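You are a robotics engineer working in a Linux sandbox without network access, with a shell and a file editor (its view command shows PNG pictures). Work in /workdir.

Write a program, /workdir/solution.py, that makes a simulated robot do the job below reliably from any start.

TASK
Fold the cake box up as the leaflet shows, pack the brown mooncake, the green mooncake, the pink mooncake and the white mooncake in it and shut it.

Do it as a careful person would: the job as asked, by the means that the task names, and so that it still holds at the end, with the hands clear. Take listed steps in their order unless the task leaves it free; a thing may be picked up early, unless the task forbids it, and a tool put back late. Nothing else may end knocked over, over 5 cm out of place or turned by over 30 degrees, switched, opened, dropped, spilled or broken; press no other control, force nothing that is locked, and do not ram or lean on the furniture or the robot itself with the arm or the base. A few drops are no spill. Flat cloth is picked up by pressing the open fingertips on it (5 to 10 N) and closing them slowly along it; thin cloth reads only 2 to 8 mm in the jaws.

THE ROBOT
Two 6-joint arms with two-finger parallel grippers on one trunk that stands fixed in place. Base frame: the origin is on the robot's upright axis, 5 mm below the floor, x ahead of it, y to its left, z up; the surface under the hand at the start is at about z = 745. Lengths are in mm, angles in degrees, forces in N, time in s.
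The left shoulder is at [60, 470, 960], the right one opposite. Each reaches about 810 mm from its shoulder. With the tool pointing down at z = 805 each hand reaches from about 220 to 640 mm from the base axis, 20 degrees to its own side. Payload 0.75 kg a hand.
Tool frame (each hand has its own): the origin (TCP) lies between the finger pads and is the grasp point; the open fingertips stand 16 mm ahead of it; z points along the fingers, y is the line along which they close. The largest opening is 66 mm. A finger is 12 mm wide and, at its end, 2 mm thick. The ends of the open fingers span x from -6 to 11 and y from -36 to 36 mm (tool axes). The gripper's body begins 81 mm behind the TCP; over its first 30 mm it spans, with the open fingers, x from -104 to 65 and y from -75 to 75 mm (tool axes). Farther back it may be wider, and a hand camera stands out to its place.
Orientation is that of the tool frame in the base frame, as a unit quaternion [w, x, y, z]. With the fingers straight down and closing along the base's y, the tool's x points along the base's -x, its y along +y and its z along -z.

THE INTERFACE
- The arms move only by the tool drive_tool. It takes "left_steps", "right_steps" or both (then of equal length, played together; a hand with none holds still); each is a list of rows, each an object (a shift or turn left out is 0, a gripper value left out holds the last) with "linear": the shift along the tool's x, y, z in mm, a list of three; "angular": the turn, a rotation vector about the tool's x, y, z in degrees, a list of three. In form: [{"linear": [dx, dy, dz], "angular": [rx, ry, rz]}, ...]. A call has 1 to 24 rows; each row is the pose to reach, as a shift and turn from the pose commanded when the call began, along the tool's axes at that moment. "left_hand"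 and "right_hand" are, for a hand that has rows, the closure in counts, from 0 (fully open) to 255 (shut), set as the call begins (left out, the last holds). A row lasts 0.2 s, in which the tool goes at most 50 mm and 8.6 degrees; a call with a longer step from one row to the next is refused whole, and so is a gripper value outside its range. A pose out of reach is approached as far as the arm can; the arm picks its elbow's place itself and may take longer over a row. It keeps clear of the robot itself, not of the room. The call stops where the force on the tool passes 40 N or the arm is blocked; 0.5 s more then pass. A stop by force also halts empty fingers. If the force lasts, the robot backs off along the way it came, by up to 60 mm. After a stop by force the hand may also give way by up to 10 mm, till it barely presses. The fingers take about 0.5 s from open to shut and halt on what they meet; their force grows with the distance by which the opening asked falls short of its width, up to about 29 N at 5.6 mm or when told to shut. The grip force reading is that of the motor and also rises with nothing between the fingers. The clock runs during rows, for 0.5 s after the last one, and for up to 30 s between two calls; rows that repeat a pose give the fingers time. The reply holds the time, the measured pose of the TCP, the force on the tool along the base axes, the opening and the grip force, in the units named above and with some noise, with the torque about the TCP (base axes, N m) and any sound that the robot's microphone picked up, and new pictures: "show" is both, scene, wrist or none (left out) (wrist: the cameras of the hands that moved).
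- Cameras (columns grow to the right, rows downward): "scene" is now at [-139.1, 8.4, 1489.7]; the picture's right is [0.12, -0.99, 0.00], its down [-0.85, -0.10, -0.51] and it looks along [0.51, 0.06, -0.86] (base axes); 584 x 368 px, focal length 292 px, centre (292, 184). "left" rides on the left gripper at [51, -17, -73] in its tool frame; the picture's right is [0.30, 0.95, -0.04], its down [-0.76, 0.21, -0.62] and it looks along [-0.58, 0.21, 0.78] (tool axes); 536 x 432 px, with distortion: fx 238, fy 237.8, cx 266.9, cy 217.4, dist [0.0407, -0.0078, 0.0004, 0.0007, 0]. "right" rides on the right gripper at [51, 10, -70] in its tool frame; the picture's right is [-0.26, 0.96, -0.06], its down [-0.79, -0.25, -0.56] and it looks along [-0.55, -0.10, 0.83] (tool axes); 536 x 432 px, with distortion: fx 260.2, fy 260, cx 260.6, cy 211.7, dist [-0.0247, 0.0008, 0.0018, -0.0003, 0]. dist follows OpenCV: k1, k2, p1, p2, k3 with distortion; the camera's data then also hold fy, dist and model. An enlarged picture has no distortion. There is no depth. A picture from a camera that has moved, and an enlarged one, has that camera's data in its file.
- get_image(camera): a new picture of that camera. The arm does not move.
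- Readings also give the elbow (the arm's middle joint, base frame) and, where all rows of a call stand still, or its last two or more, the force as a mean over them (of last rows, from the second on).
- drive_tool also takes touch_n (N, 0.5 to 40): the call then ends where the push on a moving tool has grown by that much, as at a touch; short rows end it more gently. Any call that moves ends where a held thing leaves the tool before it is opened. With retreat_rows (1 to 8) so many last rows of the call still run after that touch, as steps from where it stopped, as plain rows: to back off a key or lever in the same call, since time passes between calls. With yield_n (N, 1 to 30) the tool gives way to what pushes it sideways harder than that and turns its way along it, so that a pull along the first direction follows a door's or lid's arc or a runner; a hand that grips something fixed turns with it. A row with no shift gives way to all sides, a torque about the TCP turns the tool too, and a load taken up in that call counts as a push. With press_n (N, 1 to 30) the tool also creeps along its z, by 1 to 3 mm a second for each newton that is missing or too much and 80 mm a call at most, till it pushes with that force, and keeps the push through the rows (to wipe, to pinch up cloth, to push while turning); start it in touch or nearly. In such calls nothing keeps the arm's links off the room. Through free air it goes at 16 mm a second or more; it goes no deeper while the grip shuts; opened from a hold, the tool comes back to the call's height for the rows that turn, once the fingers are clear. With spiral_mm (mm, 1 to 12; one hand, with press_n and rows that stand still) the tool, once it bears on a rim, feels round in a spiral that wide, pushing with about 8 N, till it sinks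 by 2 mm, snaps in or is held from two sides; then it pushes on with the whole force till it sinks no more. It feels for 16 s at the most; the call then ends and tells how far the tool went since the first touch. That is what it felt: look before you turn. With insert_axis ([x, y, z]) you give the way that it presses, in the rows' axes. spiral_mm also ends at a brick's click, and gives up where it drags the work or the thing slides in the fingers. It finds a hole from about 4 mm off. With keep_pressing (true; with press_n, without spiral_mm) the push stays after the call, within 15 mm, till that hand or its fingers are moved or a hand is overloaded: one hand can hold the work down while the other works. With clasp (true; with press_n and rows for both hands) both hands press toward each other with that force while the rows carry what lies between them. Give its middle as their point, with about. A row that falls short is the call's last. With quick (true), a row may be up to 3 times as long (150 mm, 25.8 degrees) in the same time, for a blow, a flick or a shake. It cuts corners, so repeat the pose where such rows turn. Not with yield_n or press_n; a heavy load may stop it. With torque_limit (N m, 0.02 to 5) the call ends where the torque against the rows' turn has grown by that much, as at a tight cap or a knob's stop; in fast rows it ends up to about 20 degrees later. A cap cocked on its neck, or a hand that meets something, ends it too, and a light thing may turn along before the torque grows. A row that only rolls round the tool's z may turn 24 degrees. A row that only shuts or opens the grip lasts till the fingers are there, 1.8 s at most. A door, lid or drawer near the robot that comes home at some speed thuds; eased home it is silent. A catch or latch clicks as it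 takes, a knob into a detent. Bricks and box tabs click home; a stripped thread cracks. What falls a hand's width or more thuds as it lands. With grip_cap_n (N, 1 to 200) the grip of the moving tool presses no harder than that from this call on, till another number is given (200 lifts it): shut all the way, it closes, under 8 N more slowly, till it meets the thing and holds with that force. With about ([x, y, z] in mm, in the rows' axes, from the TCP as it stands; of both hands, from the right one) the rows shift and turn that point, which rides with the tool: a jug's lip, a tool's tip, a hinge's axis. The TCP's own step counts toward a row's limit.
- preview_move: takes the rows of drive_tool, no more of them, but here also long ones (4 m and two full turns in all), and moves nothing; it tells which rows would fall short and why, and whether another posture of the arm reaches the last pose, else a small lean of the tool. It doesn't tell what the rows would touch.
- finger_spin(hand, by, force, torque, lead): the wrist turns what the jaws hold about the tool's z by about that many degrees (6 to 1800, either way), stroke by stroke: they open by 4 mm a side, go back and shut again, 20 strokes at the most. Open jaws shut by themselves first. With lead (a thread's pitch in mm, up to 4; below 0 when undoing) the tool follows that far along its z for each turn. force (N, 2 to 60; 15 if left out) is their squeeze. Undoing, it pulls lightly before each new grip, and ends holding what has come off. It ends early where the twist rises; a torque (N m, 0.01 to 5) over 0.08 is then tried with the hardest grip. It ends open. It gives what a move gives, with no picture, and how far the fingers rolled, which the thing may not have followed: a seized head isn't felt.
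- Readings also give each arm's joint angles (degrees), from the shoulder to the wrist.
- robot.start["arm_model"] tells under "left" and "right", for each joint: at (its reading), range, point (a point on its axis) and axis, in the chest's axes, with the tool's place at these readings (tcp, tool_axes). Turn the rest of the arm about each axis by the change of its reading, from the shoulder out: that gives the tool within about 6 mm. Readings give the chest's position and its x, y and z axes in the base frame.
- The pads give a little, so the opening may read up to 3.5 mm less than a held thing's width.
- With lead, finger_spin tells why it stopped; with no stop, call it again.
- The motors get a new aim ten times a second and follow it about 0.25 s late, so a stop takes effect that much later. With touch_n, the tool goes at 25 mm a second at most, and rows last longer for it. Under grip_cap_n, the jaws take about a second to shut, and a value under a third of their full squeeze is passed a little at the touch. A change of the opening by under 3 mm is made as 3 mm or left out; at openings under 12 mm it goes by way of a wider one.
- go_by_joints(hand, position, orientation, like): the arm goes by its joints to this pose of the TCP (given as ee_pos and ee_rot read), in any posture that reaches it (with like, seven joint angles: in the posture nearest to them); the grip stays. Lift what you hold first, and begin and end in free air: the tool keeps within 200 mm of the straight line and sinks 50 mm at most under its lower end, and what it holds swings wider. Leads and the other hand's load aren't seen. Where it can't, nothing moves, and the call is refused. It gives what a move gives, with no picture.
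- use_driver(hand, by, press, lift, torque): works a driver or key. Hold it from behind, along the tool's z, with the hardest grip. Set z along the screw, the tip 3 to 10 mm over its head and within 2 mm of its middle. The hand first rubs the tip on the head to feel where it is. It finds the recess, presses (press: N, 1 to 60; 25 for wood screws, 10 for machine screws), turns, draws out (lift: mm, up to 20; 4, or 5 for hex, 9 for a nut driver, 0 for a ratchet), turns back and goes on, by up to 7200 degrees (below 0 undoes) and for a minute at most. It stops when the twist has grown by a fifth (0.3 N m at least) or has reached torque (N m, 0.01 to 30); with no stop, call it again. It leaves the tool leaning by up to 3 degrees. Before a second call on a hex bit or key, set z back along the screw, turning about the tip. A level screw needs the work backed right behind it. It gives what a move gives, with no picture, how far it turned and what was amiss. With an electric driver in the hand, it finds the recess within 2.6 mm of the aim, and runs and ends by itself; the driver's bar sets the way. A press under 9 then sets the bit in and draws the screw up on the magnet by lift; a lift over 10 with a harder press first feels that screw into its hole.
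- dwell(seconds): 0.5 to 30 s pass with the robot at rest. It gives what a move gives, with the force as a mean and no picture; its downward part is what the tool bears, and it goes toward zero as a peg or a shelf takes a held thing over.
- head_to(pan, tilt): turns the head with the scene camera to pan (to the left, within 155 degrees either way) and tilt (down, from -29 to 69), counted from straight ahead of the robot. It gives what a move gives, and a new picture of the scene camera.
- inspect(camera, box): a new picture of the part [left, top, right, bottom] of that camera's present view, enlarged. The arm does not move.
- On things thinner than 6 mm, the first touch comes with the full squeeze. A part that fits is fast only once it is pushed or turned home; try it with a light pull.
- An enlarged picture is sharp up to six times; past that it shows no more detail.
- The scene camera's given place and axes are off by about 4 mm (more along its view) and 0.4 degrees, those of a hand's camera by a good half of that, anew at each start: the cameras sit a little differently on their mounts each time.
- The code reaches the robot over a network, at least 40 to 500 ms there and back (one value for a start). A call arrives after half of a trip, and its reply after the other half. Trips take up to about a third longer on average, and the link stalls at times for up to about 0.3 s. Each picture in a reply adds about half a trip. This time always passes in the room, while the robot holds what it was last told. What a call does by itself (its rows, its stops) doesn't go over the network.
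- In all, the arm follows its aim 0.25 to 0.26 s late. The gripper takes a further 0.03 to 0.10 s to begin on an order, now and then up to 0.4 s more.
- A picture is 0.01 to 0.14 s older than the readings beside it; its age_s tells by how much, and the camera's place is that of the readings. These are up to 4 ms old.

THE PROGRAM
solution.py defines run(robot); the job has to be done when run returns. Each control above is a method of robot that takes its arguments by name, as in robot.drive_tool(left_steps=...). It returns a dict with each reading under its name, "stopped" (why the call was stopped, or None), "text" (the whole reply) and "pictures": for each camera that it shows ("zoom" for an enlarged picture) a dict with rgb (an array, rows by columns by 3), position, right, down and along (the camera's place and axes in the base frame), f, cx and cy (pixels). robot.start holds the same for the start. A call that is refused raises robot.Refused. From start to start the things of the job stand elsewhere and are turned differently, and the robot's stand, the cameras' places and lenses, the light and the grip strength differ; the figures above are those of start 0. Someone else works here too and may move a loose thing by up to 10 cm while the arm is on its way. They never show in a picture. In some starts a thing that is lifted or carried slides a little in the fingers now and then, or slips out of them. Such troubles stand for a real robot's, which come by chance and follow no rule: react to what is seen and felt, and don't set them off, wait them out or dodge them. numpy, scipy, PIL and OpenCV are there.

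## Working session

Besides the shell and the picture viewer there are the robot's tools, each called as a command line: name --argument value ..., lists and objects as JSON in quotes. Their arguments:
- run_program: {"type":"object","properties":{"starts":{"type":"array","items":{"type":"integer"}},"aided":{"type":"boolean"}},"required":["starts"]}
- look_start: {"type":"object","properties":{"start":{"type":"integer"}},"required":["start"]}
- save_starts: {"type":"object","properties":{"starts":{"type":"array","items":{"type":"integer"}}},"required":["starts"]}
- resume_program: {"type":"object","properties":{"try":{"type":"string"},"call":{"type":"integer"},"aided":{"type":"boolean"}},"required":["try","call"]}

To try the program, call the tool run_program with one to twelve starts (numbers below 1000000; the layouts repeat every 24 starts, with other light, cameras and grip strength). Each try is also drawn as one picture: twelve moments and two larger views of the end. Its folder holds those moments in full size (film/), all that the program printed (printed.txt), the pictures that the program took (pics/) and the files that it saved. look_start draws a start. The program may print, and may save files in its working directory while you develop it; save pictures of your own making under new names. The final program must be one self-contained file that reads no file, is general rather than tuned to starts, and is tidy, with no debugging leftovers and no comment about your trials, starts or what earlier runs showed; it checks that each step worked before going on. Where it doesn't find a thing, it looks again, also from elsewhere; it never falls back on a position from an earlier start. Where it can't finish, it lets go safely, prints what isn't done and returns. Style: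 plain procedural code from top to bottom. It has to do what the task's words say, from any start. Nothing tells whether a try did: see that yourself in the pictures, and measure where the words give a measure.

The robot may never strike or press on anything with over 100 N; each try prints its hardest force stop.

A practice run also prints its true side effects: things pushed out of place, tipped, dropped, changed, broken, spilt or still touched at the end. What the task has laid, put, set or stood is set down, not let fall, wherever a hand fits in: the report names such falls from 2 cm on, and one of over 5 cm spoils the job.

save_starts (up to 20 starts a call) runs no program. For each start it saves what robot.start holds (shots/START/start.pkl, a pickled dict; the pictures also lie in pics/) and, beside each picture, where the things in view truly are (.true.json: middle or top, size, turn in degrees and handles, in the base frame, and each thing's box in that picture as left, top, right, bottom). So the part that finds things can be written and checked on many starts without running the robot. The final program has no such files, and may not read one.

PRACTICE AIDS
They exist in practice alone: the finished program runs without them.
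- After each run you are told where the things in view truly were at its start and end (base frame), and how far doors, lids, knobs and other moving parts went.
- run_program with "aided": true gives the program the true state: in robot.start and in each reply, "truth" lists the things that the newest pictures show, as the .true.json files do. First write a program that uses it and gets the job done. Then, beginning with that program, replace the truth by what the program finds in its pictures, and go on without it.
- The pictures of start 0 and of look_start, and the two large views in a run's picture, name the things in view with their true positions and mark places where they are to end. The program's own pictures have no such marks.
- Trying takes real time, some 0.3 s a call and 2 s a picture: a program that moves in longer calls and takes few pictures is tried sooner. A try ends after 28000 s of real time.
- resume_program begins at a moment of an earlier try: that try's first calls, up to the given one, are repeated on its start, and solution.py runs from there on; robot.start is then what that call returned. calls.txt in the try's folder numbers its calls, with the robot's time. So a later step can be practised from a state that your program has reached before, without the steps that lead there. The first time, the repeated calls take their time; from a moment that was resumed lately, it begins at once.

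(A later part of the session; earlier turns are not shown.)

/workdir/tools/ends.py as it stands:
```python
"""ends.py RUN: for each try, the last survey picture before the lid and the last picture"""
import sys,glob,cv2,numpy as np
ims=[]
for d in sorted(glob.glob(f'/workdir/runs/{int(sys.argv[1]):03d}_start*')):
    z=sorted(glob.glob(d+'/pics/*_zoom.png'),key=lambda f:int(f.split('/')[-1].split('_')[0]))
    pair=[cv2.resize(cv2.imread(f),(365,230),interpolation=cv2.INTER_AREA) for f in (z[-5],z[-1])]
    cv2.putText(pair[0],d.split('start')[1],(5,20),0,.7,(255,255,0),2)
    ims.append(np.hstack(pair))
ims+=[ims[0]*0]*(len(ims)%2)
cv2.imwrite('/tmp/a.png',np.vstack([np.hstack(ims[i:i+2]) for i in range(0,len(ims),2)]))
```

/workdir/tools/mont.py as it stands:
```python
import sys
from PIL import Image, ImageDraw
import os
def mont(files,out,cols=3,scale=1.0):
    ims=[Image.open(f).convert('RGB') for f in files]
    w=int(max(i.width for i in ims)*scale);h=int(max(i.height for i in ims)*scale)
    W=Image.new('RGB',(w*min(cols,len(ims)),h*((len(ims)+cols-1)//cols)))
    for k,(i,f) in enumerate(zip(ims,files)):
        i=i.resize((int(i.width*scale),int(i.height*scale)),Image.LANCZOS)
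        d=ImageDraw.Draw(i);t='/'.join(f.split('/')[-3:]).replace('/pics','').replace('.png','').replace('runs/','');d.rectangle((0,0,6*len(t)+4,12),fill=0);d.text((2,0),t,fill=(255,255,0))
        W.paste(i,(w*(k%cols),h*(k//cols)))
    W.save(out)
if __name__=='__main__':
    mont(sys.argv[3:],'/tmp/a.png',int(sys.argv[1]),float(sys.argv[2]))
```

```bash
cd /workdir && python3 tools/ends.py 098; ls runs/098_start4826; tail -30 runs/098_start4826/calls.txt | cut -c1-330; cat runs/098_start4826/printed.txt
```

```text
calls.txt
film
film.png
pics
printed.txt
solution.py
740 1561.2 s drive_tool
741 1562.5 s drive_tool
742 1564.9 s drive_tool
743 1568.7 s drive_tool
744 1569.8 s go_by_joints
745 1571.0 s drive_tool
746 1574.1 s drive_tool
747 1575.2 s go_by_joints
748 1575.5 s inspect
749 1582.7 s inspect
750 1584.8 s inspect
751 1585.2 s inspect
752 1592.6 s drive_tool
753 1594.0 s drive_tool
754 1596.5 s drive_tool
755 1601.0 s drive_tool
756 1602.0 s go_by_joints
757 1602.3 s inspect
758 1604.4 s inspect
759 1604.8 s inspect
760 1612.4 s drive_tool
761 1613.8 s drive_tool
762 1616.4 s drive_tool
763 1619.5 s drive_tool
764 1622.0 s drive_tool
765 1623.5 s drive_tool
766 1625.3 s drive_tool
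767 1626.3 s go_by_joints
768 1627.8 s drive_tool
769 1629.2 s drive_tool
Stopped: it found no way there; nothing moved. Not done: packing the mooncakes, shutting the lid.
```

View /tmp/a.png

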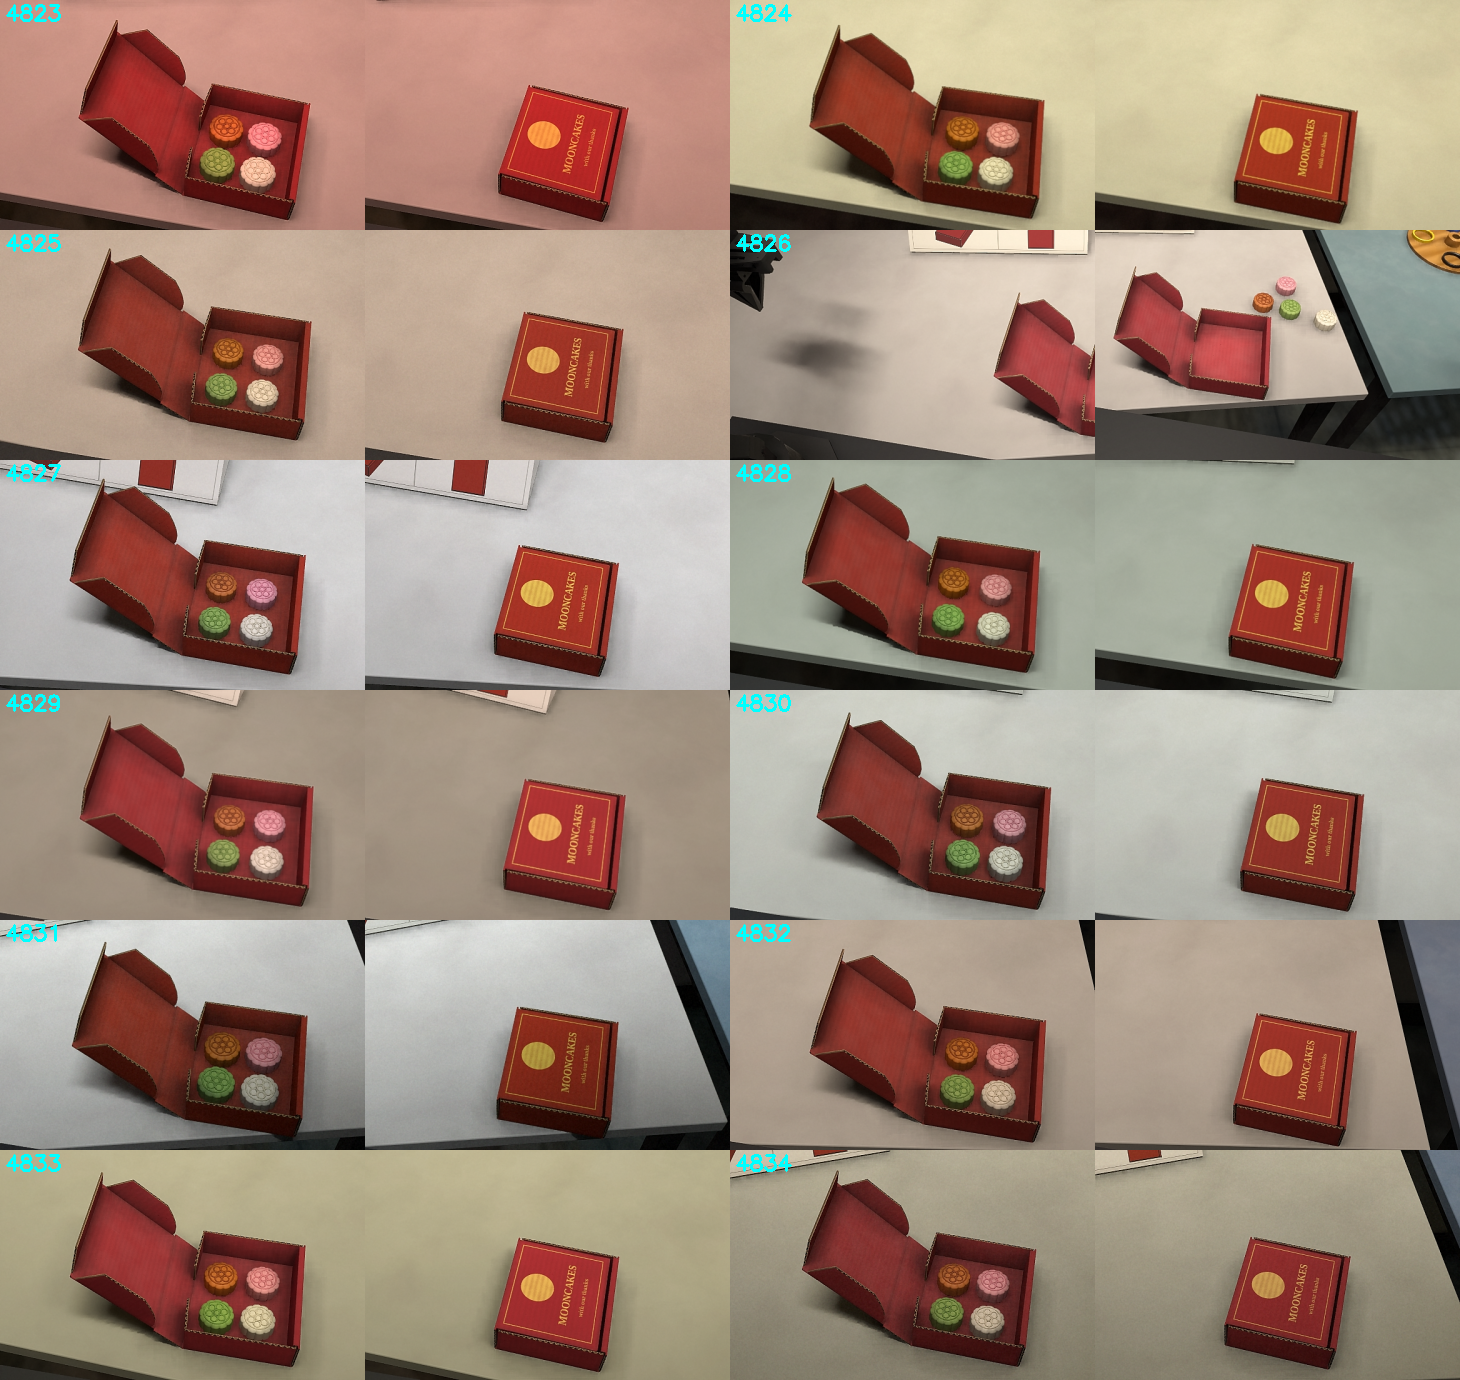

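```bash
cd /workdir && sed -n 420,480p solution.py; echo ......; sed -n 880,1290p solution.py
```

```text
    """Eases the jaws open and draws the hand back from whatever it touches."""
    T = here(hand)
    for back, wider in ((6, 6), (45, 20)) if T[2, 3] < 100 else ():
        with suppress(RuntimeError):
            move(hand, T @ shift(-back * Z), gap=opening(hand) + wider, mm=10)


def attempt(hands, skill, *arguments):
    """Runs a skill and tells whether it ran through; if not, these hands let go, so that it can be tried again."""
    try:
        skill(*arguments)
        return True
    except RuntimeError:
        for hand in hands:
            let_go(hand)
        return False


def facing(hand, p):
    """The direction from the hand's shoulder to a point, as an azimuth in the box frame."""
    return bearing(*(np.asarray(p) - at(inv(S["box"]), shoulder(hand)))[:2])


def astride(hand, p, direction):
    """The fingers pointing down at a point and closing along a direction, with the lesser roll of the wrist."""
    choices = [tool(bearing(*direction[:2]) + turn, 0) for turn in (-90, 90)]
    return min(choices, key=lambda R: abs(readings_for(hand, pose(R, p))[5]))


def leaned(hand, T):
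    """The pose with the hand leaning toward its shoulder, as far as the arm needs to reach it."""
    axis = rot(Z, facing(hand, T[:3, 3])) @ -Y
    for angle in np.arange(0, 60, .5):
        U = pose(rot(axis, angle) @ T[:3, :3], T[:3, 3])
        if readings_for(hand, U)[2] > 46:
            break
    return U


# ---------------------------------------------------------------- seeing the box

def stated_pose(picture):
    u, _, vt = np.linalg.svd(np.stack([picture["right"], picture["down"], picture["along"]], 1))
    return pose(u @ vt, picture["position"])


def pixels(picture, C, points):
    """Where points lie in a picture taken from the camera pose C."""
    d = (np.asarray(points, float) - C[:3, 3]) @ C[:3, :3]
    z = np.maximum(d[..., 2], 1)
    x, y = d[..., 0] / z, d[..., 1] / z
    if picture.get("dist") is not None:
        k1, k2, p1, p2, k3 = picture["dist"]
        r = np.minimum(x * x + y * y, 3.5)
        g = 1 + r * (k1 + r * (k2 + r * k3))
        x, y = x * g + 2 * p1 * x * y + p2 * (r + 2 * x * x), y * g + p1 * (r + 2 * y * y) + 2 * p2 * x * y
    uv = [picture["cx"] - .5 + picture["f"] * x, picture["cy"] - .5 + picture.get("fy", picture["f"]) * y]
    return np.clip(np.stack(uv, -1), -5000, 5000)


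def sample(image, uv):
......
        if all(np.linalg.norm(cake[1] - other[1]) > 38 for other in best):
            best.append(cake)
    return best[:4]


def cake_pattern(picture, C, p, normal, radius):
    """The doubled directions of the edges around p in a picture, if a cake's top faces along normal there."""
    spokes = np.array([rot(normal, a) @ unit(np.cross(normal, [.1, .2, 1])) for a in range(0, 360, 10)])
    rings = [p + radius * (size * spokes + height * normal) for size, height in ((.94, -.52), (.94, .3), (.76, .53))]
    base, neck, top = pixels(picture, C, rings) - pixels(picture, C, p) + 45.5
    sight = unit(C[:3, 3] - p)
    lines = [(a, b, .15, 2) for a, b, out in zip(base, neck, spokes) if out @ sight > .1]
    for curve in (hull(np.r_[base, neck, top]), top if normal @ sight > 0 else base):
        lines += [(a, b, 1, 1) for a, b in zip(curve, np.roll(curve, 1, 0))]
    pattern = np.zeros((91, 91, 2), np.float32)
    for a, b, weight, width in lines:
        turn = 2 * bearing(*np.float64(b - a))
        cv2.line(pattern, np.int32(a), np.int32(b), (-weight * cos(turn), -weight * sin(turn)), width)
    return blur(pattern, 1.2)


def fit_cake(picture, C, p):
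    """Fits a cake that lies on either face or on its rim near p; returns a score, its middle and its top's normal."""
    scale = np.linalg.norm(p - C[:3, 3]) / picture["f"]
    small = {key: picture[key] * scale for key in ("f", "cx", "cy")}
    ways = blur(directions(blur(np.log(np.float32(picture["rgb"]) + 60), 1), .008), .9 / scale)
    uv = pixels(small, C, p) + .5
    ways = sample(ways, (uv + plane(np.arange(-70, 71), np.arange(-70, 71), 0)[..., :2]) / scale - .5)
    fits = []
    for normal, radius in product([Z, -Z] + [rot(Z, a) @ X for a in range(0, 360, 12)], (22.5, 24, 25.5, 27)):
        _, score, _, where = cv2.minMaxLoc(match(ways, cake_pattern(small, C, p, normal, radius)))
        ray = C[:3, :3] @ np.r_[(uv + where - 25 - (small["cx"], small["cy"])) / small["f"], 1]
        z = S["box"][2, 3] - 2 + radius * (.97 - .44 * abs(normal[2]))
        fits.append((score, C[:3, 3] + ray * (z - C[2, 3]) / ray[2], normal))
    return max(fits, key=lambda fit: fit[0])


def seek_tumbled(name, tone, C):
    """Seeks a cake that shows no flower, or may have fallen, by a close look at each patch of its colour."""
    unlike = np.linalg.norm(tone[..., ::2] - tone[..., 1:2] - CAKES[name], axis=2)
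    like = np.exp(-(unlike / .22) ** 2) * (tone[..., 0] > -.7) * (1 - S["bare"])
    like = blur(like, 5) - .7 * blur(like, 16)
    points = plane(TABLE_X, TABLE_Y, S["box"][2, 3] - CARD)
    fits = []
    while like.max() > .12 and len(fits) < 10:
        _, _, _, (i, j) = cv2.minMaxLoc(like)
        cv2.circle(like, (i, j), 20, 0, -1)
        if inside(S["table"], points[j, i]) > 5:
            fits.append(fit_cake(zoom([points[j, i]]), C, points[j, i]))
    others = [p for other, p in S["cakes"].items() if other != name]
    fits = [fit for fit in fits if all(np.hypot(*(fit[1] - p)[:2]) > 25 for p in others)]
    score, p, normal = max(fits, key=lambda fit: fit[0], default=(0, Z, Z))
    if score > .36 and not (name in S["cakes"] and normal[2]):
        S["cakes"][name] = p
        if normal[2] < 1:
            S["tipped"][name] = normal


def name_cakes(cakes):
    unlike = [[np.linalg.norm(cake[2] - colour) for colour in CAKES.values()] for cake in cakes]
    return {list(CAKES)[j]: cakes[i][1] for i, j in zip(*linear_sum_assignment(np.reshape(unlike, (-1, 4))))}


def survey():
    """With the arms aside, finds the box, the table and the cakes; the hands' cameras seek those that are missing."""
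    park(*HANDS)
    wall = S["angles"]["back wall"]
    look({"back wall": (wall - 16, wall + 16)} if wall else None)
    C, z = camera("scene", None, S["errors"]), S["box"][2, 3]
    pictures = [zoom([(x, y, z) for x in (230, 780) for y in ys]) for ys in ((130, 650), (-440, 200))]
    tone = map_table(pictures, C)
    cakes = []
    for picture in pictures:
        cakes = add_cakes(cakes, picture, C)
    for y, x in product((-160, -420, 100, 360), (490, 230)):
        if len(cakes) < len(CAKES):
            cakes = add_cakes(cakes, zoom(plane((x, x + 290), (y, y + 290), z).reshape(-1, 3)), C)
    S["cakes"], S["tipped"] = name_cakes(cakes), {}
    for name in CAKES:
        if name not in S["cakes"] or name in S["loose"]:
            seek_tumbled(name, tone, C)
    for hand in reversed(HANDS):
        for x, y in ((500, 380), (500, 100), (330, 60), (330, 340)):
            if len(S["cakes"]) < len(CAKES):
                T = pose(tool(0, -10), [x, y * SIDE[hand], z + safe_height() + 20])
                swing(hand, inv(S["box"]) @ T, gap=66, rest=1, show="wrist")
                cakes = add_cakes(cakes, S["reply"]["pictures"][hand], camera(hand, read_joints(hand), S["errors"]))
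                S["cakes"] = name_cakes(cakes) | S["cakes"]
        park(hand)


def hull(points):
    return cv2.convexHull(np.float32(points[:, :2]))[:, 0]


def inside(outline, p):
    """How far a point lies inside an outline; negative outside."""
    return cv2.pointPolygonTest(outline, (float(p[0]), float(p[1])), True)


def table_edge(x, y, direction):
    """Where one leaves the table on going from a point in a direction."""
    p = np.array([x, y, 0.])
    while inside(S["table"], p) > 0:
        p += 2 * direction
    return p



# ---------------------------------------------------------------- handling the cakes

# Points on the open fingers, the camera and the gripper's body, from the fingertips.
HAND = np.vstack([np.linspace((7 * u, 35 * v, 0), (24 * u, 57 * v, -56), 7) for u in (-1, 0, 1) for v in (-1, 1)]
                 + [plane(range(*xs, 12), range(*ys, 12), z).reshape(-1, 3) for xs, ys, z in
                    (((33, 70), (-30, 31), -76), ((-24, 25), (-72, 73), -95), ((-104, -30), (-24, 25), -105))])
GRIP_HEIGHT = 12
SLOTS = np.array([(33, 36, 0), (-33, 36, 0), (33, -24, 0), (-33, -24, 0)])


def cake_at(name):
    """The point on the table under a cake, in the box frame."""
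    return np.r_[at(inv(S["box"]), S["cakes"][name])[:2], -CARD]


def obstacles(name):
    """The box's raised edges and the other cakes, as posts in the box frame: x, y, top and radius."""
    return np.reshape([(*p, 4) for p in box_points(S["angles"]) if p[2] > 12]
                      + [(*cake_at(other)[:2], 50 if other in S["tipped"] else 26, 26)
                         for other in S["cakes"] if other != name], (-1, 4))


def room(posts, T):
    """How far the open hand keeps from these posts and from the table at a pose."""
    points = at(T, HAND)
    gaps = np.maximum(cdist(points[:, :2], posts[:, :2]) - posts[:, 3], points[:, 2:] - posts[:, 2] - 2)
    return min(gaps.min(initial=15), points[:, 2].min() + 8)


def possible(hand, posts, grips, margin=2):
    """Those poses that the hand can take, clear of the robot's chest and of these posts."""
    return [T for T in grips
            if at(S["box"] @ T, HAND)[:, 0].min() > 178 and reachable(hand, T) and room(posts, T) > margin]


def table_grip(hand, posts, p, tilt, margin=2):
    """The roomiest reachable pose for holding an upright cake at a point, or None."""
    grips = [pose(tool(facing(hand, p) + turn, tilt), p + GRIP_HEIGHT * Z) for turn in range(-110, 111, 10)]
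    return min(possible(hand, posts, grips, margin), default=None,
               key=lambda T: abs(readings_for(hand, T)[5]) / 30 - room(posts, T))


def centred(hand, T):
    """Hovers over a cake till the hand's camera sees it lie still below; returns the grip, or None if it has gone."""
    for _ in range(4):
        move(hand, shift(50 * Z) @ T, rest=1, show="wrist")
        p = at(S["box"], T[:3, 3])
        C = camera(hand, read_joints(hand), S["errors"])
        found = find_flowers(S["reply"]["pictures"][hand], C, p - 42, p + 42)
        if not found:
            break
        off = (at(inv(S["box"]), found[0][1]) - T[:3, 3]) * (1, 1, 0)
        T = shift(off) @ T
        if np.linalg.norm(off) < 4:
            return T
    return None


def low_way(hand, name, pick, put):
    """The poses from above one grip to above another, just high enough for cake and hand to clear what they pass."""
    posts, count, way = obstacles(name), int(apart(pick, put)[0]) // 25 + 6, []
    for p, q in zip(np.linspace(pick[:3, 3], put[:3, 3], count),
                    np.linspace(readings_for(hand, pick), readings_for(hand, put), count)):
        below = posts[np.hypot(*(posts[:, :2] - p[:2]).T) < 80, 2].max(initial=10 * (name in S["tipped"]))
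        T = pose((inv(S["box"]) @ true_pose(hand, q, S["errors"][hand]))[:3, :3], p + (below + 18) * Z)
        while room(posts, T) < 12:
            T = shift(10 * Z) @ T
        way.append(T)
    return way


def carry(hand, name, pick, put):
    """Takes a cake gently and sets it down elsewhere; it counts as loose till it has been set down."""
    S["loose"].add(name)
    rise(hand)
    swing(hand, shift(90 * Z) @ pick, gap=66)
    pick = pick if name in S["tipped"] else centred(hand, pick)
    if pick is None:
        return
    move(hand, shift(35 * Z) @ pick, pick, mm=10, rest=2)
    move(hand, gap=0, grip_cap_n=4, rest=3)
    if 38 < opening(hand) < 58:
        way = low_way(hand, name, pick, put)
        move(hand, way[0], mm=15, loaded=True)
        if opening(hand) > 38:
            move(hand, *way[1:], loaded=True)
            move(hand, shift(8 * Z) @ put, shift(4 * Z) @ put, put, mm=15, loaded=True)
        if opening(hand) > 38:
            S["loose"].discard(name)
            S["cakes"][name] = at(S["box"], put[:3, 3] + 11 * Z)
    move(hand, gap=max(opening(hand), 45) + 9, rest=1)
    move(hand, here(hand) @ shift(-40 * Z), mm=15)


def rating(lane, weight):
    """Rates how badly a cake lies at a point: out of the right hand's reach, too far for packing, or in the lane."""
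    def trouble(p, margin=0):
        far = span("right", p) + margin
        return 4 * (far > 705) + 1 * (far > 675) + weight * (max(inside(part, p) for part in lane) > -35 - margin)
    return trouble


def footprint(poses, angles):
    points = box_points(angles)
    return hull(np.vstack([at(T, points) for T in poses]))


def spots_for(name, trouble):
    """Costs and points, in the box frame, of the free spots that are better for a cake than its own."""
    own, box = S["cakes"][name], footprint([S["box"]], S["angles"])
    worst = max(trouble(own) + (name in S["tipped"]), 1)
    free, spots = S["bare"].copy(), []
    for p in [*S["cakes"].values(), *at(S["box"], box_points(S["angles"]))]:
        cv2.circle(free, np.int32((p[:2] - (TABLE_X[0], TABLE_Y[0])) / 2), 35, 1, -1)
    for p in plane(TABLE_X, TABLE_Y, S["box"][2, 3] - CARD)[::5, ::5][cv2.erode(free, disc(16))[::5, ::5] > 0]:
        if inside(S["table"], p) > 34 and inside(box, p) < -48 and trouble(p, 13) < worst:
            gap = min([np.hypot(*(p - q)[:2]) for q in S["cakes"].values() if q is not own] + [78])
            cost = 1000 * trouble(p, 13) + max(span("right", p), 450) + np.linalg.norm(p - own) / 5 - 3 * gap
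            spots += [(cost, at(inv(S["box"]), p))] * int(gap > 64)
    return sorted(spots, key=lambda spot: spot[0])


def level_picks(hand, posts, p):
    """Tilts and poses for taking an upright cake; for one far off, the hand lies as flat as the wrist allows."""
    picks = {tilt: table_grip(hand, posts, p, tilt) for tilt in (10, 20, 28, 36)}
    for tilt in range(52, 40, -2):
        T = pose(tool(facing(hand, p), tilt), p + (GRIP_HEIGHT + 1) * Z)
        q = readings_for(hand, T)
        if q[1] < 69.5 and abs(q[3]) < 45 and q[4] > 11 and room(posts, T) > 2:
            picks[tilt] = T
            break
    return [(tilt, T) for tilt, T in picks.items() if T is not None]


def level_moves(hand, name, spots):
    """Costs and grips for moving an upright cake to where the right hand can take it again."""
    posts = obstacles(name)
    for tilt, pick in level_picks(hand, posts, cake_at(name)):
        lean = min(tilt, 36)
        for cost, p in spots:
            ahead = pose(tool(facing(hand, p), lean), p + GRIP_HEIGHT * Z)
            put = table_grip(hand, posts, p, lean, 5) if reachable(hand, ahead) else None
            again = 25 if span("right", at(S["box"], p)) < 663 else 36
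            if put is not None and table_grip("right", posts, p, again, 5) is not None:
                yield cost + abs(tilt - 20) + 300 * (hand == "left"), pick, shift(22 * sin(tilt - lean) * Z) @ put
                break


def righting_moves(hand, name, spots):
    """Costs and grips for turning a tumbled cake's top upward as far as the wrist allows."""
    normal, middle = S["tipped"][name] @ S["box"][:3, :3], at(inv(S["box"]), S["cakes"][name])
    posts, picks = obstacles(name), []
    for azimuth, tilt, sign in product(range(0, 360, 10), (1, 15, 30, 45, 55), (1, -1)):
        z = tool(azimuth, tilt)[:, 2]
        y = sign * unit(np.cross(z, normal))
        if abs(y[2]) < .2:
            picks.append(pose(np.stack([np.cross(y, z), y, z], 1), middle + 4 * z + 3 * abs(normal[2]) * Z))
    picks = possible(hand, posts, picks)
    for cost, p in spots[:120:20]:
        puts = possible(hand, posts, [pose(tool(*angles), p + 10 * Z)
                                      for angles in product(range(0, 360, 10), (15, 30, 42, 50), (0, 180))])
        for pick, put in product(picks, puts):
            up = put[2, :3] @ (normal @ pick[:3, :3])
            if up > normal[2] + .6:
                yield cost - 1000 * up, pick, shift(15 * np.sqrt(abs(1 - up * up)) * Z) @ put


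def set_aside(names, trouble):
    """Moves one of these cakes to a better spot; tells whether there was one to try."""
    plans = []
    for name in names:
        spots, moves = spots_for(name, trouble), righting_moves if name in S["tipped"] else level_moves
        for hand in HANDS:
            near = [spot for spot in spots if span(hand, at(S["box"], spot[1])) < 692]
            plans += [(cost, hand, name, pick, put) for cost, pick, put in moves(hand, name, near)]
    if plans:
        _, hand, name, pick, put = min(plans, key=lambda plan: plan[0])
        attempt([hand], carry, hand, name, pick, put)
    return bool(plans)


def clear_lane(*stations):
    """Moves the cakes out of the box's and the hands' way to these stations, if it can into the right hand's reach."""
    survey()
    way = [S["box"]] + [S["stations"][name] for name in stations]
    folds = S["angles"], S["angles"] | {"left side": 85, "right side": 85}
    lane = [footprint([between(A, B, u) for u in (0, .5, 1)], angles) for A, B, angles in zip(way, way[1:], folds)]
    toward_robot, before_wall = ((-250, 0), (-110, 310)), ((-10, 55), (-335, -150))
    for xs, ys in [toward_robot, before_wall] if S["angles"]["front wall"] < 85 else [toward_robot]:
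        lane.append(hull(at(S["stations"]["middle"], plane(xs, ys, 0).reshape(-1, 3))))
    for trouble in (rating(lane, 2), rating(lane, 8)):
        for _ in range(16):
            if not set_aside([name for name, p in S["cakes"].items() if trouble(p) > 1], trouble):
                break
            survey()
    if any(inside(lane[0], p) > -25 for p in S["cakes"].values()):
        raise RuntimeError("a mooncake stays in the box's way")


def slots_taken(name):
    return np.linalg.norm(SLOTS - cake_at(name), axis=1) < 52


def packing_grips(name, slot):
    """The right hand's poses for taking this cake and for setting it in a slot, or None."""
    for tilt in () if name in S["tipped"] else (20, 25):
        pick = table_grip("right", obstacles(name), cake_at(name), tilt)
        put = pose(tool(90, tilt), slot + GRIP_HEIGHT * Z)
        if pick is not None and reachable("right", put):
            return pick, put
    return None


def in_box(name):
    return name in S["cakes"] and name not in S["tipped"] and np.all(np.abs(cake_at(name)[:2]) < (68, 56))


def packed(name):
    """Whether the cake is upright in the box and leaves room for the others.

    One that fell in, or lies where the lid's flap goes, is to be set down anew if the hand can take it.
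    """
    if not in_box(name):
        return False
    if (name in S["loose"] or cake_at(name)[1] < -40) and packing_grips(name, SLOTS[0]):
        return False
    return slots_taken(name).sum() < 2 or all(map(in_box, CAKES))


def advance(name):
    """Packs a cake, or else moves it to where it can be taken for packing; tells whether there was a way to try."""
    crowd = sum((slots_taken(other) for other in S["cakes"] if other != name), np.zeros(len(SLOTS)))
    if crowd.min():
        name = max(S["cakes"], key=lambda other: slots_taken(other).sum())
        crowd -= slots_taken(name)
    grips = packing_grips(name, SLOTS[crowd.argmin()])
    if grips:
        attempt(["right"], carry, "right", name, *grips)
    return bool(grips) or set_aside([name], rating([footprint([S["box"]], S["angles"])], 2))


def pack_cakes():
    """Packs the cakes in their order; from one that lies too close beside the box, it draws the box away."""
    station = "middle"
    for _ in range(2):
        move_box(station, (25, 10))
        for _ in range(20):
            survey()
            names = [name for name in CAKES if not packed(name)]
            if not names:
                return
            if not any(advance(name) for name in names if name in S["cakes"]):
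                break
        station = "far" if any(cake_at(name)[0] < -90 for name in S["cakes"]) else "near"
    raise RuntimeError(f"the {names[0]} mooncake " + ("doesn't get in" if names[0] in S["cakes"] else "isn't found"))


# ---------------------------------------------------------------- placing the box

def pin_pose(hand, x, y, tilt, roll=0):
    """The shut fingertips resting on a flat part of the card."""
    R = tool(facing(hand, (x, y, 0)), tilt, roll)
    return pose(R, [x, y, np.abs(R[2, :2]) @ (6, 2) - 1])


def pin(hand, T, press=14):
    """Holds the card down with the fingertips."""
    rise(hand)
    swing(hand, shift(90 * Z) @ T, gap=0)
    move(hand, shift(6 * Z) @ T, mm=20)
    move(hand, T, mm=2, press=2)
    move(hand, T, press=press)


def plan_stations():
    """Chooses where the box is to lie: with its far side within the left hand's reach, and midway between the arms."""
    x = max(385, *(table_edge(450, y, -X)[0] + 105 for y in (0, 300)))
    y = max(-20, table_edge(x, 150, -Y)[1] + 180)
    z = S["box"][2, 3]
    S["stations"] = {"left": level(max(x, 400), 170 + 1.8 * max(x - 400, 0), z, 0),
                     "middle": level(x, y, z, 0), "near": level(x - 45, y, z, 0), "far": level(x + 45, y, z, 0)}


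def slide_box(holds, D):
    """Slides the box under the fingertips by a motion in its own frame; in a turn, the outer hand presses harder."""
    for hand, T in holds.items():
        pin(hand, T, 4)
    ways = {hand: [pose(T[:3, :3], at(between(np.eye(4), D, u), T[:3, 3])) for u in np.linspace(0, 1, 6)[1:]]
            for hand, T in holds.items()}
    pulls = {hand: (ways[hand][-1] - T)[:3, 3] for hand, T in holds.items()}
    least = min(map(np.linalg.norm, pulls.values()))
    forces = {hand: (11 - 6 * least / np.linalg.norm(pull)) * (.4 * unit(pull) - Z) for hand, pull in pulls.items()}
    move_both(ways, None, forces, mm=10)
    move_both({hand: [here(hand)] for hand in holds})
    note_box(S["box"] @ D)
    for hand in holds:
        rise(hand)


def drag_box(D):
    """Takes the box by its finished front wall and slides it by a motion in its own frame."""
    T = wall_grip(2, 30, 0, 11)
```

View /workdir/runs/098_start4826/film.png

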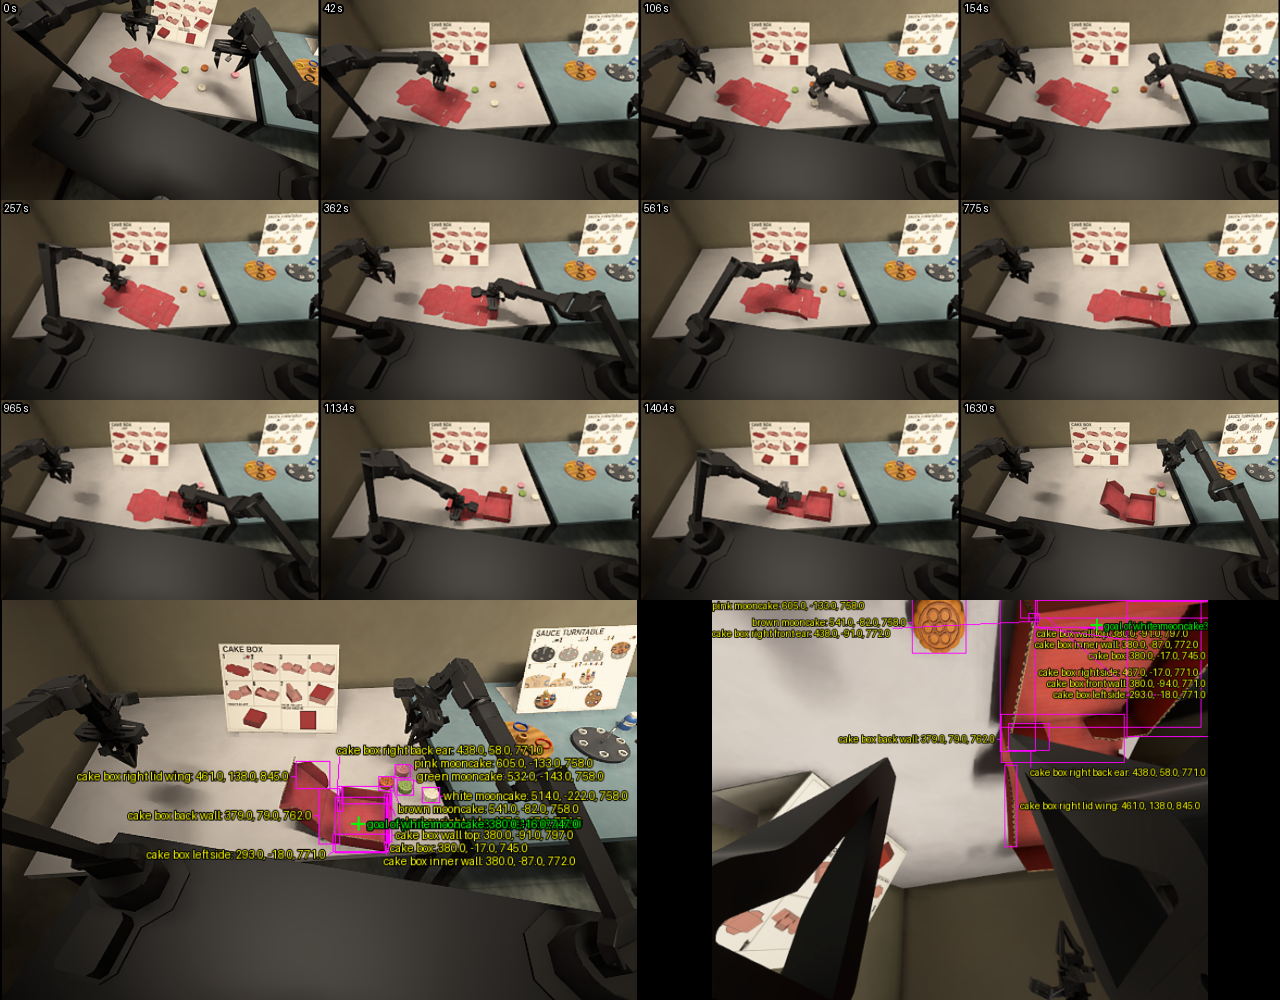

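```bash
cd /workdir && sed -n 700,745p runs/098_start4826/calls.txt | tr '\n' ';'; echo; ls runs/098_start4826/pics | tail -40 | tr '\n' ' '; echo; sed -n 1290,1345p solution.py; echo .....; sed -n 1735,1781p solution.py; cat tools/b.py
```

```text
700 1463.5 s drive_tool;701 1464.5 s drive_tool;702 1469.8 s drive_tool;703 1471.2 s drive_tool;704 1472.2 s drive_tool;705 1474.2 s drive_tool;706 1475.2 s drive_tool;707 1477.0 s drive_tool;708 1477.9 s drive_tool;709 1481.1 s drive_tool;710 1482.2 s go_by_joints;711 1482.4 s inspect;712 1489.7 s drive_tool;713 1491.5 s drive_tool;714 1493.9 s drive_tool;715 1495.5 s drive_tool;716 1497.1 s drive_tool;717 1498.4 s drive_tool;718 1499.4 s go_by_joints;719 1500.4 s drive_tool;720 1504.2 s drive_tool;721 1505.2 s go_by_joints;722 1505.5 s inspect;723 1510.2 s drive_tool;724 1512.3 s drive_tool;725 1513.9 s drive_tool;726 1515.3 s drive_tool;727 1518.5 s drive_tool;728 1520.1 s drive_tool;729 1522.1 s drive_tool;730 1526.8 s drive_tool;731 1529.2 s drive_tool;732 1530.7 s drive_tool;733 1531.9 s drive_tool;734 1532.2 s inspect;735 1540.8 s drive_tool;736 1544.8 s drive_tool;737 1550.4 s drive_tool;738 1552.8 s drive_tool;739 1555.5 s dwell;740 1561.2 s drive_tool;741 1562.5 s drive_tool;742 1564.9 s drive_tool;743 1568.7 s drive_tool;744 1569.8 s go_by_joints;745 1571.0 s drive_tool;
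574_zoom.json 574_zoom.png 575_zoom.json 575_zoom.png 591_zoom.json 591_zoom.png 624_zoom.json 624_zoom.png 648_zoom.json 648_zoom.png 664_zoom.json 664_zoom.png 713_zoom.json 713_zoom.png 738_zoom.json 738_zoom.png 770_zoom.json 770_zoom.png 781_zoom.json 781_zoom.png 793_zoom.json 793_zoom.png 808_zoom.json 808_zoom.png 809_zoom.json 809_zoom.png 810_zoom.json 810_zoom.png 811_zoom.json 811_zoom.png 813_right.json 813_right.png 817_zoom.json 817_zoom.png 818_zoom.json 818_zoom.png 819_zoom.json 819_zoom.png 821_right.json 821_right.png 
    T = wall_grip(2, 30, 0, 11)
    swing("right", shift(60 * Z) @ T, gap=24)
    move("right", T, mm=15)
    move("right", gap=0, grip_cap_n=15, rest=3)
    move("right", *(between(np.eye(4), D, u) @ T for u in (.25, .5, .75, 1)), mm=8, deg=3)
    move("right", gap=24, rest=2)
    note_box(S["box"] @ D)
    rise("right")


def two_holds(D):
    """Where both hands can press on flat card all through a motion of the box, or None."""
    spots = [(0, -10)] if S["angles"]["inner wall"] else [(0, -160), (-60, -160), (60, -160)]
    for (x, y), tilt in product(spots, (0, 15, 28)):
        T = pin_pose("right", x, y, tilt)
        ends = T, pose(T[:3, :3], at(D, T[:3, 3]))
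        if all(reachable("right", U) and inside(S["table"], at(S["box"], U[:3, 3])) > 10 for U in ends):
            return {"left": pin_pose("left", 0, 225, 0), "right": T}
    return None


def move_box(station, within=(10, 4)):
    """Brings the box to a station: by its front wall, else under both hands, else trailing behind the left one."""
    for _ in range(14):
        D = inv(S["box"]) @ S["stations"][station]
        D[2, 3] = 0
        pull = at(D, 55 * Y) - 55 * Y
        if np.all(apart(np.eye(4), D) < within):
            return
        if S["angles"]["front wall"] > 85:
            attempt(["right"], drag_box, D)
        elif two_holds(D):
            attempt(HANDS, slide_box, two_holds(D), D)
        elif np.linalg.norm(pull) > 10 or station == "middle":
            hold = pin_pose("left", *(55 * Y + (35, 60, 0) * unit(pull))[:2], 15)
            attempt(HANDS, slide_box, {"left": hold}, shift(pull))
        else:
            return
        park(*HANDS)
        look()
    raise RuntimeError("the box doesn't slide to its place")


def keep_at(station):
    """Brings the box back if it has slid away from its station."""
    if np.any(apart(S["box"], S["stations"][station]) > (28, 14)):
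        clear_lane(station)
        move_box(station)


def lay_out():
    """Finds the work, calibrates arms and cameras on the flat blank, and brings that within reach of both hands."""
    find_blank()
    if not any(calibrate(45) for _ in range(3)):
        raise RuntimeError("the hands' cameras don't make out the blank")
    survey()
.....
# ---------------------------------------------------------------- the job

STEPS = [
    ("laying out the blank", lay_out),
    ("folding up the sides", fold_sides),
    ("turning in the ears", fold_ears),
    ("rolling the front wall", fold_front),
    ("folding up the lid's wings and flap", fold_lid_edges),
    ("raising the back wall", raise_back_wall),
    ("packing the mooncakes", pack_cakes),
    ("shutting the lid", shut_lid),
]


def begin(robot):
    S.update(robot=robot, reply=robot.start, command={}, aim={}, push={}, adrift=set(), clicks=0, views=[], places=[],
             errors={"left": np.zeros(18), "right": np.zeros(18), "scene": np.zeros(6)},
             box=level(0, 0, 745, 0), angles={name: 0 for name in PANELS if name != "floor"},
             table=np.zeros((0, 2)), cakes={}, tipped={}, loose=set())
    S["mount"] = {hand: inv(read_pose(hand)) @ stated_pose(robot.start["pictures"][hand]) for hand in HANDS}
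    for hand in HANDS:
        jump(hand, aside(hand))


def perform(step):
    """Runs a step; after a mishap, it looks at the box anew and goes on from what is there, once."""
    if not attempt(HANDS, step):
        park(*HANDS)
        look()
        step()


def run(robot):
    done = 0
    try:
        begin(robot)
        for _, step in STEPS:
            perform(step)
            done += 1
        print("The box is folded, packed and shut.")
    except (RuntimeError, robot.Refused) as trouble:
        print(f"Stopped: {trouble}. Not done: {', '.join(name for name, _ in STEPS[done:])}.")
        for hand in HANDS:
            with suppress(RuntimeError, robot.Refused):
                let_go(hand)
                park(hand)
"""b.py final | b.py [spy=a,b] [last=N] [from=RUN:START:CALL] [x=file]"""
import sys,glob,pickle
src=''.join(open(f).read() for f in sorted(glob.glob('/workdir/src/*.py')))
a=dict(x.split('=') for x in sys.argv[1:] if '=' in x)
if 'final' not in sys.argv:
    src+=open('/workdir/dev/harness.py').read()
    if 'spy' in a: src+=f"\nCFG['spy']={a['spy'].split(',')}\n"
    if 'last' in a: src+=f"\nCFG['last']={a['last']}\n"
    if 'eye' in a: src+=f"\nCFG['eye']={a['eye']}\n"
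    if 'from' in a:
        r,s,c=a['from'].split(':')
        src+=f"\nCFG['state']={pickle.load(open(f'/workdir/runs/{int(r):03d}_start{s}/states.pkl','rb'))[int(c)]!r}\n"
    if 'x' in a: src+=open('/workdir/dev/'+a['x']+'.py').read()
compile(src,'solution.py','exec')
open('/workdir/solution.py','w').write(src)
print(len(src.split('\n')),'lines')
```

```bash
cd /workdir && python3 tools/mont.py 2 1 runs/098_start4826/pics/813_right.png runs/098_start4826/pics/821_right.png runs/098_start4826/pics/811_zoom.png runs/098_start4826/pics/819_zoom.png; cat runs/098_start4826/pics/813_right.json; echo; cat runs/098_start4826/pics/821_right.json; echo; sed -n 835,884p solution.py; cat dev/harness.py
```

```text
{"position": [499.3, -78.1, 870.7], "right": [-0.7183, 0.6853, 0.1197], "down": [0.4126, 0.2812, 0.8664], "along": [0.5602, 0.6717, -0.4847], "f": 255.9, "cx": 256.8, "cy": 211.1, "fy": 255.7, "dist": [0.0519, -0.0079, 0.002, -0.0004, 0], "model": "radial", "age_s": 0.034}
{"position": [537.4, -157.5, 870.9], "right": [-0.9869, 0.144, 0.0728], "down": [0.1322, 0.4631, 0.8764], "along": [0.0925, 0.8746, -0.4761], "f": 255.9, "cx": 256.8, "cy": 211.1, "fy": 255.7, "dist": [0.0519, -0.0079, 0.002, -0.0004, 0], "model": "radial", "age_s": 0.02}
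    relief = .4 if picture.get("dist") is None else .75
    score, found = 0, []
    for dark, edges in FLOWERS:
        score = np.maximum(score, (1 - relief) * match(lines, dark) + relief * match(ways, edges))
    while score.max() > .26:
        _, best, _, (i, j) = cv2.minMaxLoc(score)
        found.append((best, np.array([low[0] + i + 22, low[1] + j + 22, z])))
        cv2.circle(score, (i, j), 40, 0, -1)
    return found


def map_table(pictures, C):
    """Finds the bare part of the table, and its outline, in scene pictures; returns the tones against the table's."""
    points = plane(TABLE_X, TABLE_Y, S["box"][2, 3] - CARD)
    top = np.zeros(points.shape[:2] + (5,), np.float32)
    for picture in pictures:
        uv = pixels(picture, C, points)
        seen = sample(np.ones(picture["rgb"].shape[:2]), uv) > .999
        top[seen] = np.dstack([sample(blur(picture["rgb"].astype(np.float32), .7), uv),
                               sample(np.dstack(redness(picture)), uv)])[seen]
    tone = blur(np.log(top[..., :3] + 20), 1)
    smooth = np.linalg.norm(np.gradient(tone, axis=(0, 1)), axis=0).max(2) < .022
    count, patches = cv2.connectedComponents(cv2.erode(np.uint8(smooth & (top[..., 3] < .4)), disc(8)))
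    beside = (np.linalg.norm(points - S["box"][:3, 3], axis=2) < 330) & (top[..., 4] > .5) & (patches > 0)
    beside &= np.ptp(tone - np.median(tone[beside], 0), axis=2) < .12
    S["bare"] = cv2.dilate(np.uint8(np.bincount(patches[beside], minlength=count)[patches] > 1500), disc(8))
    S["table"] = hull(np.r_[S["table"], points[S["bare"] > 0, :2]])
    return tone - np.median(tone[S["bare"] > 0], 0)


def add_cakes(cakes, picture, C):
    """Adds a picture's cakes to a list of scores, points and colours; keeps the four best that lie apart."""
    tone = np.dstack([np.log(picture["rgb"] + 20.), np.ones(picture["rgb"].shape[:2])])
    points = plane(TABLE_X, TABLE_Y, S["box"][2, 3])
    table = sample(tone, pixels(picture, C, points))
    seen = (S["bare"] > 0) & (table[..., 3] > .999)
    if not seen.any():
        return cakes
    for score, p in find_flowers(picture, C, points[seen].min(0) - 60, points[seen].max(0) + 60):
        top = sample(tone, pixels(picture, C, p + plane(np.arange(-12, 13), np.arange(-12, 13), 0)))
        red, green, blue, unseen = top.mean((0, 1)) - np.median(table[seen], 0)
        if inside(S["table"], p) > -30 and unseen > -.001:
            cakes.append((score, p, np.array([red - green, blue - green])))
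    best = []
    for cake in sorted(cakes, key=lambda cake: -cake[0]):
        if all(np.linalg.norm(cake[1] - other[1]) > 38 for other in best):
            best.append(cake)
    return best[:4]




# ================================================================ development harness
import pickle, sys, time, traceback
np.set_printoptions(suppress=True, precision=1, linewidth=200)
SHORT = {'left side': 'LS', 'right side': 'RS', 'left front ear': 'LF', 'right front ear': 'RF', 'left back ear': 'LB', 'right back ear': 'RB', 'front wall': 'FW', 'wall top': 'WT',
         'inner wall': 'IW', 'back wall': 'BW', 'lid': 'LID', 'left wing': 'LW', 'right wing': 'RW', 'lid flap': 'FL'}
H = {'n': 0, 'truth': {}, 'states': {}, 't0': time.time(), 'looks': []}
CFG = dict(spy=(), first=0, last=99, state=None)


def say(*a):
    with open('report.txt', 'a') as f:
        print(*a, file=f)


def fmt(v, n=0):
    return ','.join(f'{x:.{n}f}' for x in v)


def felt(h):
    q = read_joints(h)
    e = q - joints_for(h, H['cmd'][h])
    e = e - np.clip(e, *slack(h, q))
    J = np.stack([np.radians(give(h, q, f)) * STIFFNESS for f in np.eye(3)], 1)
    w = np.array([.15, 2.5, 1.5, .3, .15, 1])
    return np.linalg.lstsq(J / w[:, None], np.radians(e) * STIFFNESS / w, rcond=None)[0] @ S['box'][:3, :3]


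def stack():
    f, out = sys._getframe(1), []
    while f:
        out.append((f.f_code.co_name, f.f_lineno))
        f = f.f_back
    return out


def where():
    skip = {'where', 'move', 'move_both', 'h_move_both', 'h_look', 'swing', 'drive', 'call', 'look', 'zoom', 'rise', 'jump', 'wait', 'stack'}
    return next(f'{n}:{l}' for n, l in stack() if n not in skip)


class Proxy:
    def __init__(self, robot):
        self.robot, self.start, self.Refused = robot, robot.start, robot.Refused

    def __getattr__(self, name):
        def call(**kw):
            try:
                r = getattr(self.robot, name)(**kw)
            except self.Refused as e:
                say(H['n'], '!! REFUSED', where(), name, e)
                raise
            H['n'] += 1
            for t in r.get('truth') or []:
                H['truth'][t['name'].replace('cake box ', '').replace('lid wing', 'wing')] = dict(t, n=H['n'])
            odd = [l for l in r['text'].split('\n') if 'heard' in l or 'out of reach' in l]
            if r.get('stopped') or odd:
                say(H['n'], '!!', where(), (r.get('stopped') or '')[:110], *[o[:150] for o in odd])
            return r
        return call


def true_angles():
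    T = H['truth']
    return ' '.join(f"{v}{T[k]['now']:.0f}" for k, v in SHORT.items() if k in T and T[k]['n'] >= H['n'] - 2 and abs(T[k]['now']) > .5)


def true_box():
    b = H['truth'].get('cake box')
    if not b or b['n'] != H['n']:
        return ''
    return f"box {fmt(at(inv(S['box']), b['centre']))} y{b['yaw'] - heading(S['box']):.0f} t{b['tilt']}"


_move_both, _look, _survey, _attempt, _calibrate, _plan = move_both, look, survey, attempt, calibrate, plan_stations


def h_move_both(ways, gaps=None, *a, **k):
    _move_both(ways, gaps, *a, **k)
    H['cmd'] = S['command']
    low = [h for h in HANDS if (h in ways or h in (gaps or {})) and (here(h)[2, 3] < 75 or any(n in CFG['spy'] for n, _ in stack()))]
    if not low:
        return
    s = f"{H['n']} . {where()}"
    for h in low:
        p = here(h)[:3, 3]
        s += f" | {h[0]} {fmt(p, 1)} e {fmt(p - (inv(S['box']) @ S['aim'][h])[:3, 3], 1)} g{opening(h):.0f}/{S['reply'][h + '_grip_force']:.0f} F {fmt(felt(h))}"
        if np.linalg.norm(S['reply'][h + '_force']) > 22:
            s += f" R {fmt(S['reply'][h + '_force'])}"
    if any(n in CFG['spy'] for n, _ in stack()):
        zoom(at(S['box'], CFG.get('eye', 1.1 * np.r_[box_points(S['angles']), [[110, 0, 80], [-110, 0, 0]]])))
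        s += ' | ' + true_angles() + ' ' + true_box()
    say(s)


def h_look(search=None):
    before = (S['box'], dict(S['angles']))
    try:
        p = _look(search)
    except RuntimeError:
        say(H['n'], '!! look failed', S['misfit'], true_angles(), true_box())
        raise
    T = H['truth']
    s = ' '.join(f"{v}{S['angles'][k]:.0f}" + (f"({T[k]['now']:.0f})" if k in T and T[k]['n'] >= H['n'] - 2 and abs(T[k]['now'] - S['angles'][k]) > 2.5 else '')
                 for k, v in SHORT.items() if S['angles'][k] or (k in T and abs(T[k]['now']) > 2.5))
    say(f"{H['n']} L {where()} t{S['reply']['t']:.0f} at {fmt(S['box'][:2, 3])},{heading(S['box']):.0f} m{S['misfit']:.2f} {s} | {true_box()}")
    C = camera('scene', None, S['errors'])
    H['looks'].append(dict(n=H['n'], pic={k: v for k, v in p.items()}, C=C, hidden=np.packbits(hiding(p, C)), q={h: read_joints(h) for h in HANDS}, cakes=dict(S['cakes']), before=before, search=search, box=S['box'], angles=dict(S['angles']), truth=dict(T)))
    return p


def h_survey(*a):
    _survey(*a)
    T = H['truth']
    say(f"{H['n']} S", ' '.join(f"{k} {fmt(p[:2])}" + (f"({fmt(p[:2] - T[k + ' mooncake']['centre'][:2])})" + f"TILT{T[k + ' mooncake']['tilt']:.0f}" * (T[k + ' mooncake']['tilt'] > 3) if k + ' mooncake' in T else '') + ('n' + fmt(S['tipped'][k], 1) if k in S['tipped'] else '') + '*' * (k in S['loose']) for k, p in S['cakes'].items()))


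def h_attempt(hands, skill, *a):
    def wrapped(*a):
        try:
            return skill(*a)
        except RuntimeError as e:
            say(H['n'], '!! attempt failed', skill.__name__, str(e)[:80])
            raise
    return _attempt(hands, wrapped, *a)


def h_calibrate(reach):
    ok = _calibrate(reach)
    b = H['truth'].get('cake box')
    say(H['n'], 'C', ok, [sum(v[0] == n for v in S['views']) for n in ('left', 'right', 'scene')], *(fmt(S['errors'][h][:6], 1) for h in HANDS), f"z {S['box'][2, 3]:.1f}", b and b['centre'][2] + 1.5)
    return ok


def h_plan():
    _plan()
    say(H['n'], 'P', *(f'{k} {fmt(T[:2, 3])}' for k, T in S['stations'].items()))


_ff, _fb = find_flowers, fit_box


def fit_box(*a):
    r = _fb(*a)
    S['misfit'] = r[2]
    return r


def find_flowers(picture, C, xs, ys):
    r = _ff(picture, C, xs, ys)
    if not r and ys[0] - xs[0] < 100 or any(s < .33 for s, _ in r):
        say(H['n'], 'K', round(ys[0] - xs[0]), *(f'{s:.2f}@{fmt(p[:2])}' for s, p in r))
    return r


move_both, look, survey, attempt, calibrate, plan_stations = h_move_both, h_look, h_survey, h_attempt, h_calibrate, h_plan


def checkpoint(k):
    keep = {a: b for a, b in S.items() if a not in ('robot', 'reply', 'scene', 'bare')}
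    keep['scene'] = {a: b for a, b in S['scene'].items() if a != 'rgb'}
    H['states'][H['n']] = pickle.dumps((k, H['n'], keep))
    pickle.dump(H['states'], open('states.pkl', 'wb'))
    say(f"{H['n']} == step {k} t{S['reply']['t']:.0f} real {time.time() - H['t0']:.0f}")


def run(robot):
    proxy, first = Proxy(robot), 0
    try:
        if CFG['state']:
            first, H['n'], keep = pickle.loads(CFG['state'])
            S.update(keep, robot=proxy)
            S.setdefault('tipped', {}); S.setdefault('loose', set())
            S['scene']['rgb'] = np.zeros((368, 584, 3), np.uint8)
            wait(.5)
        else:
            begin(proxy)
        for k, (name, step) in enumerate(STEPS):
            if first <= k <= CFG['last']:
                perform(globals()[step.__name__])
                checkpoint(k + 1)
        print('done')
    except Exception as e:
        print('FAILED', H['n'], repr(e)[:150])
        say(H['n'], '!! FAILED', traceback.format_exc() if not isinstance(e, RuntimeError) else e)
    pickle.dump(H['looks'], open('looks.pkl', 'wb'))
```

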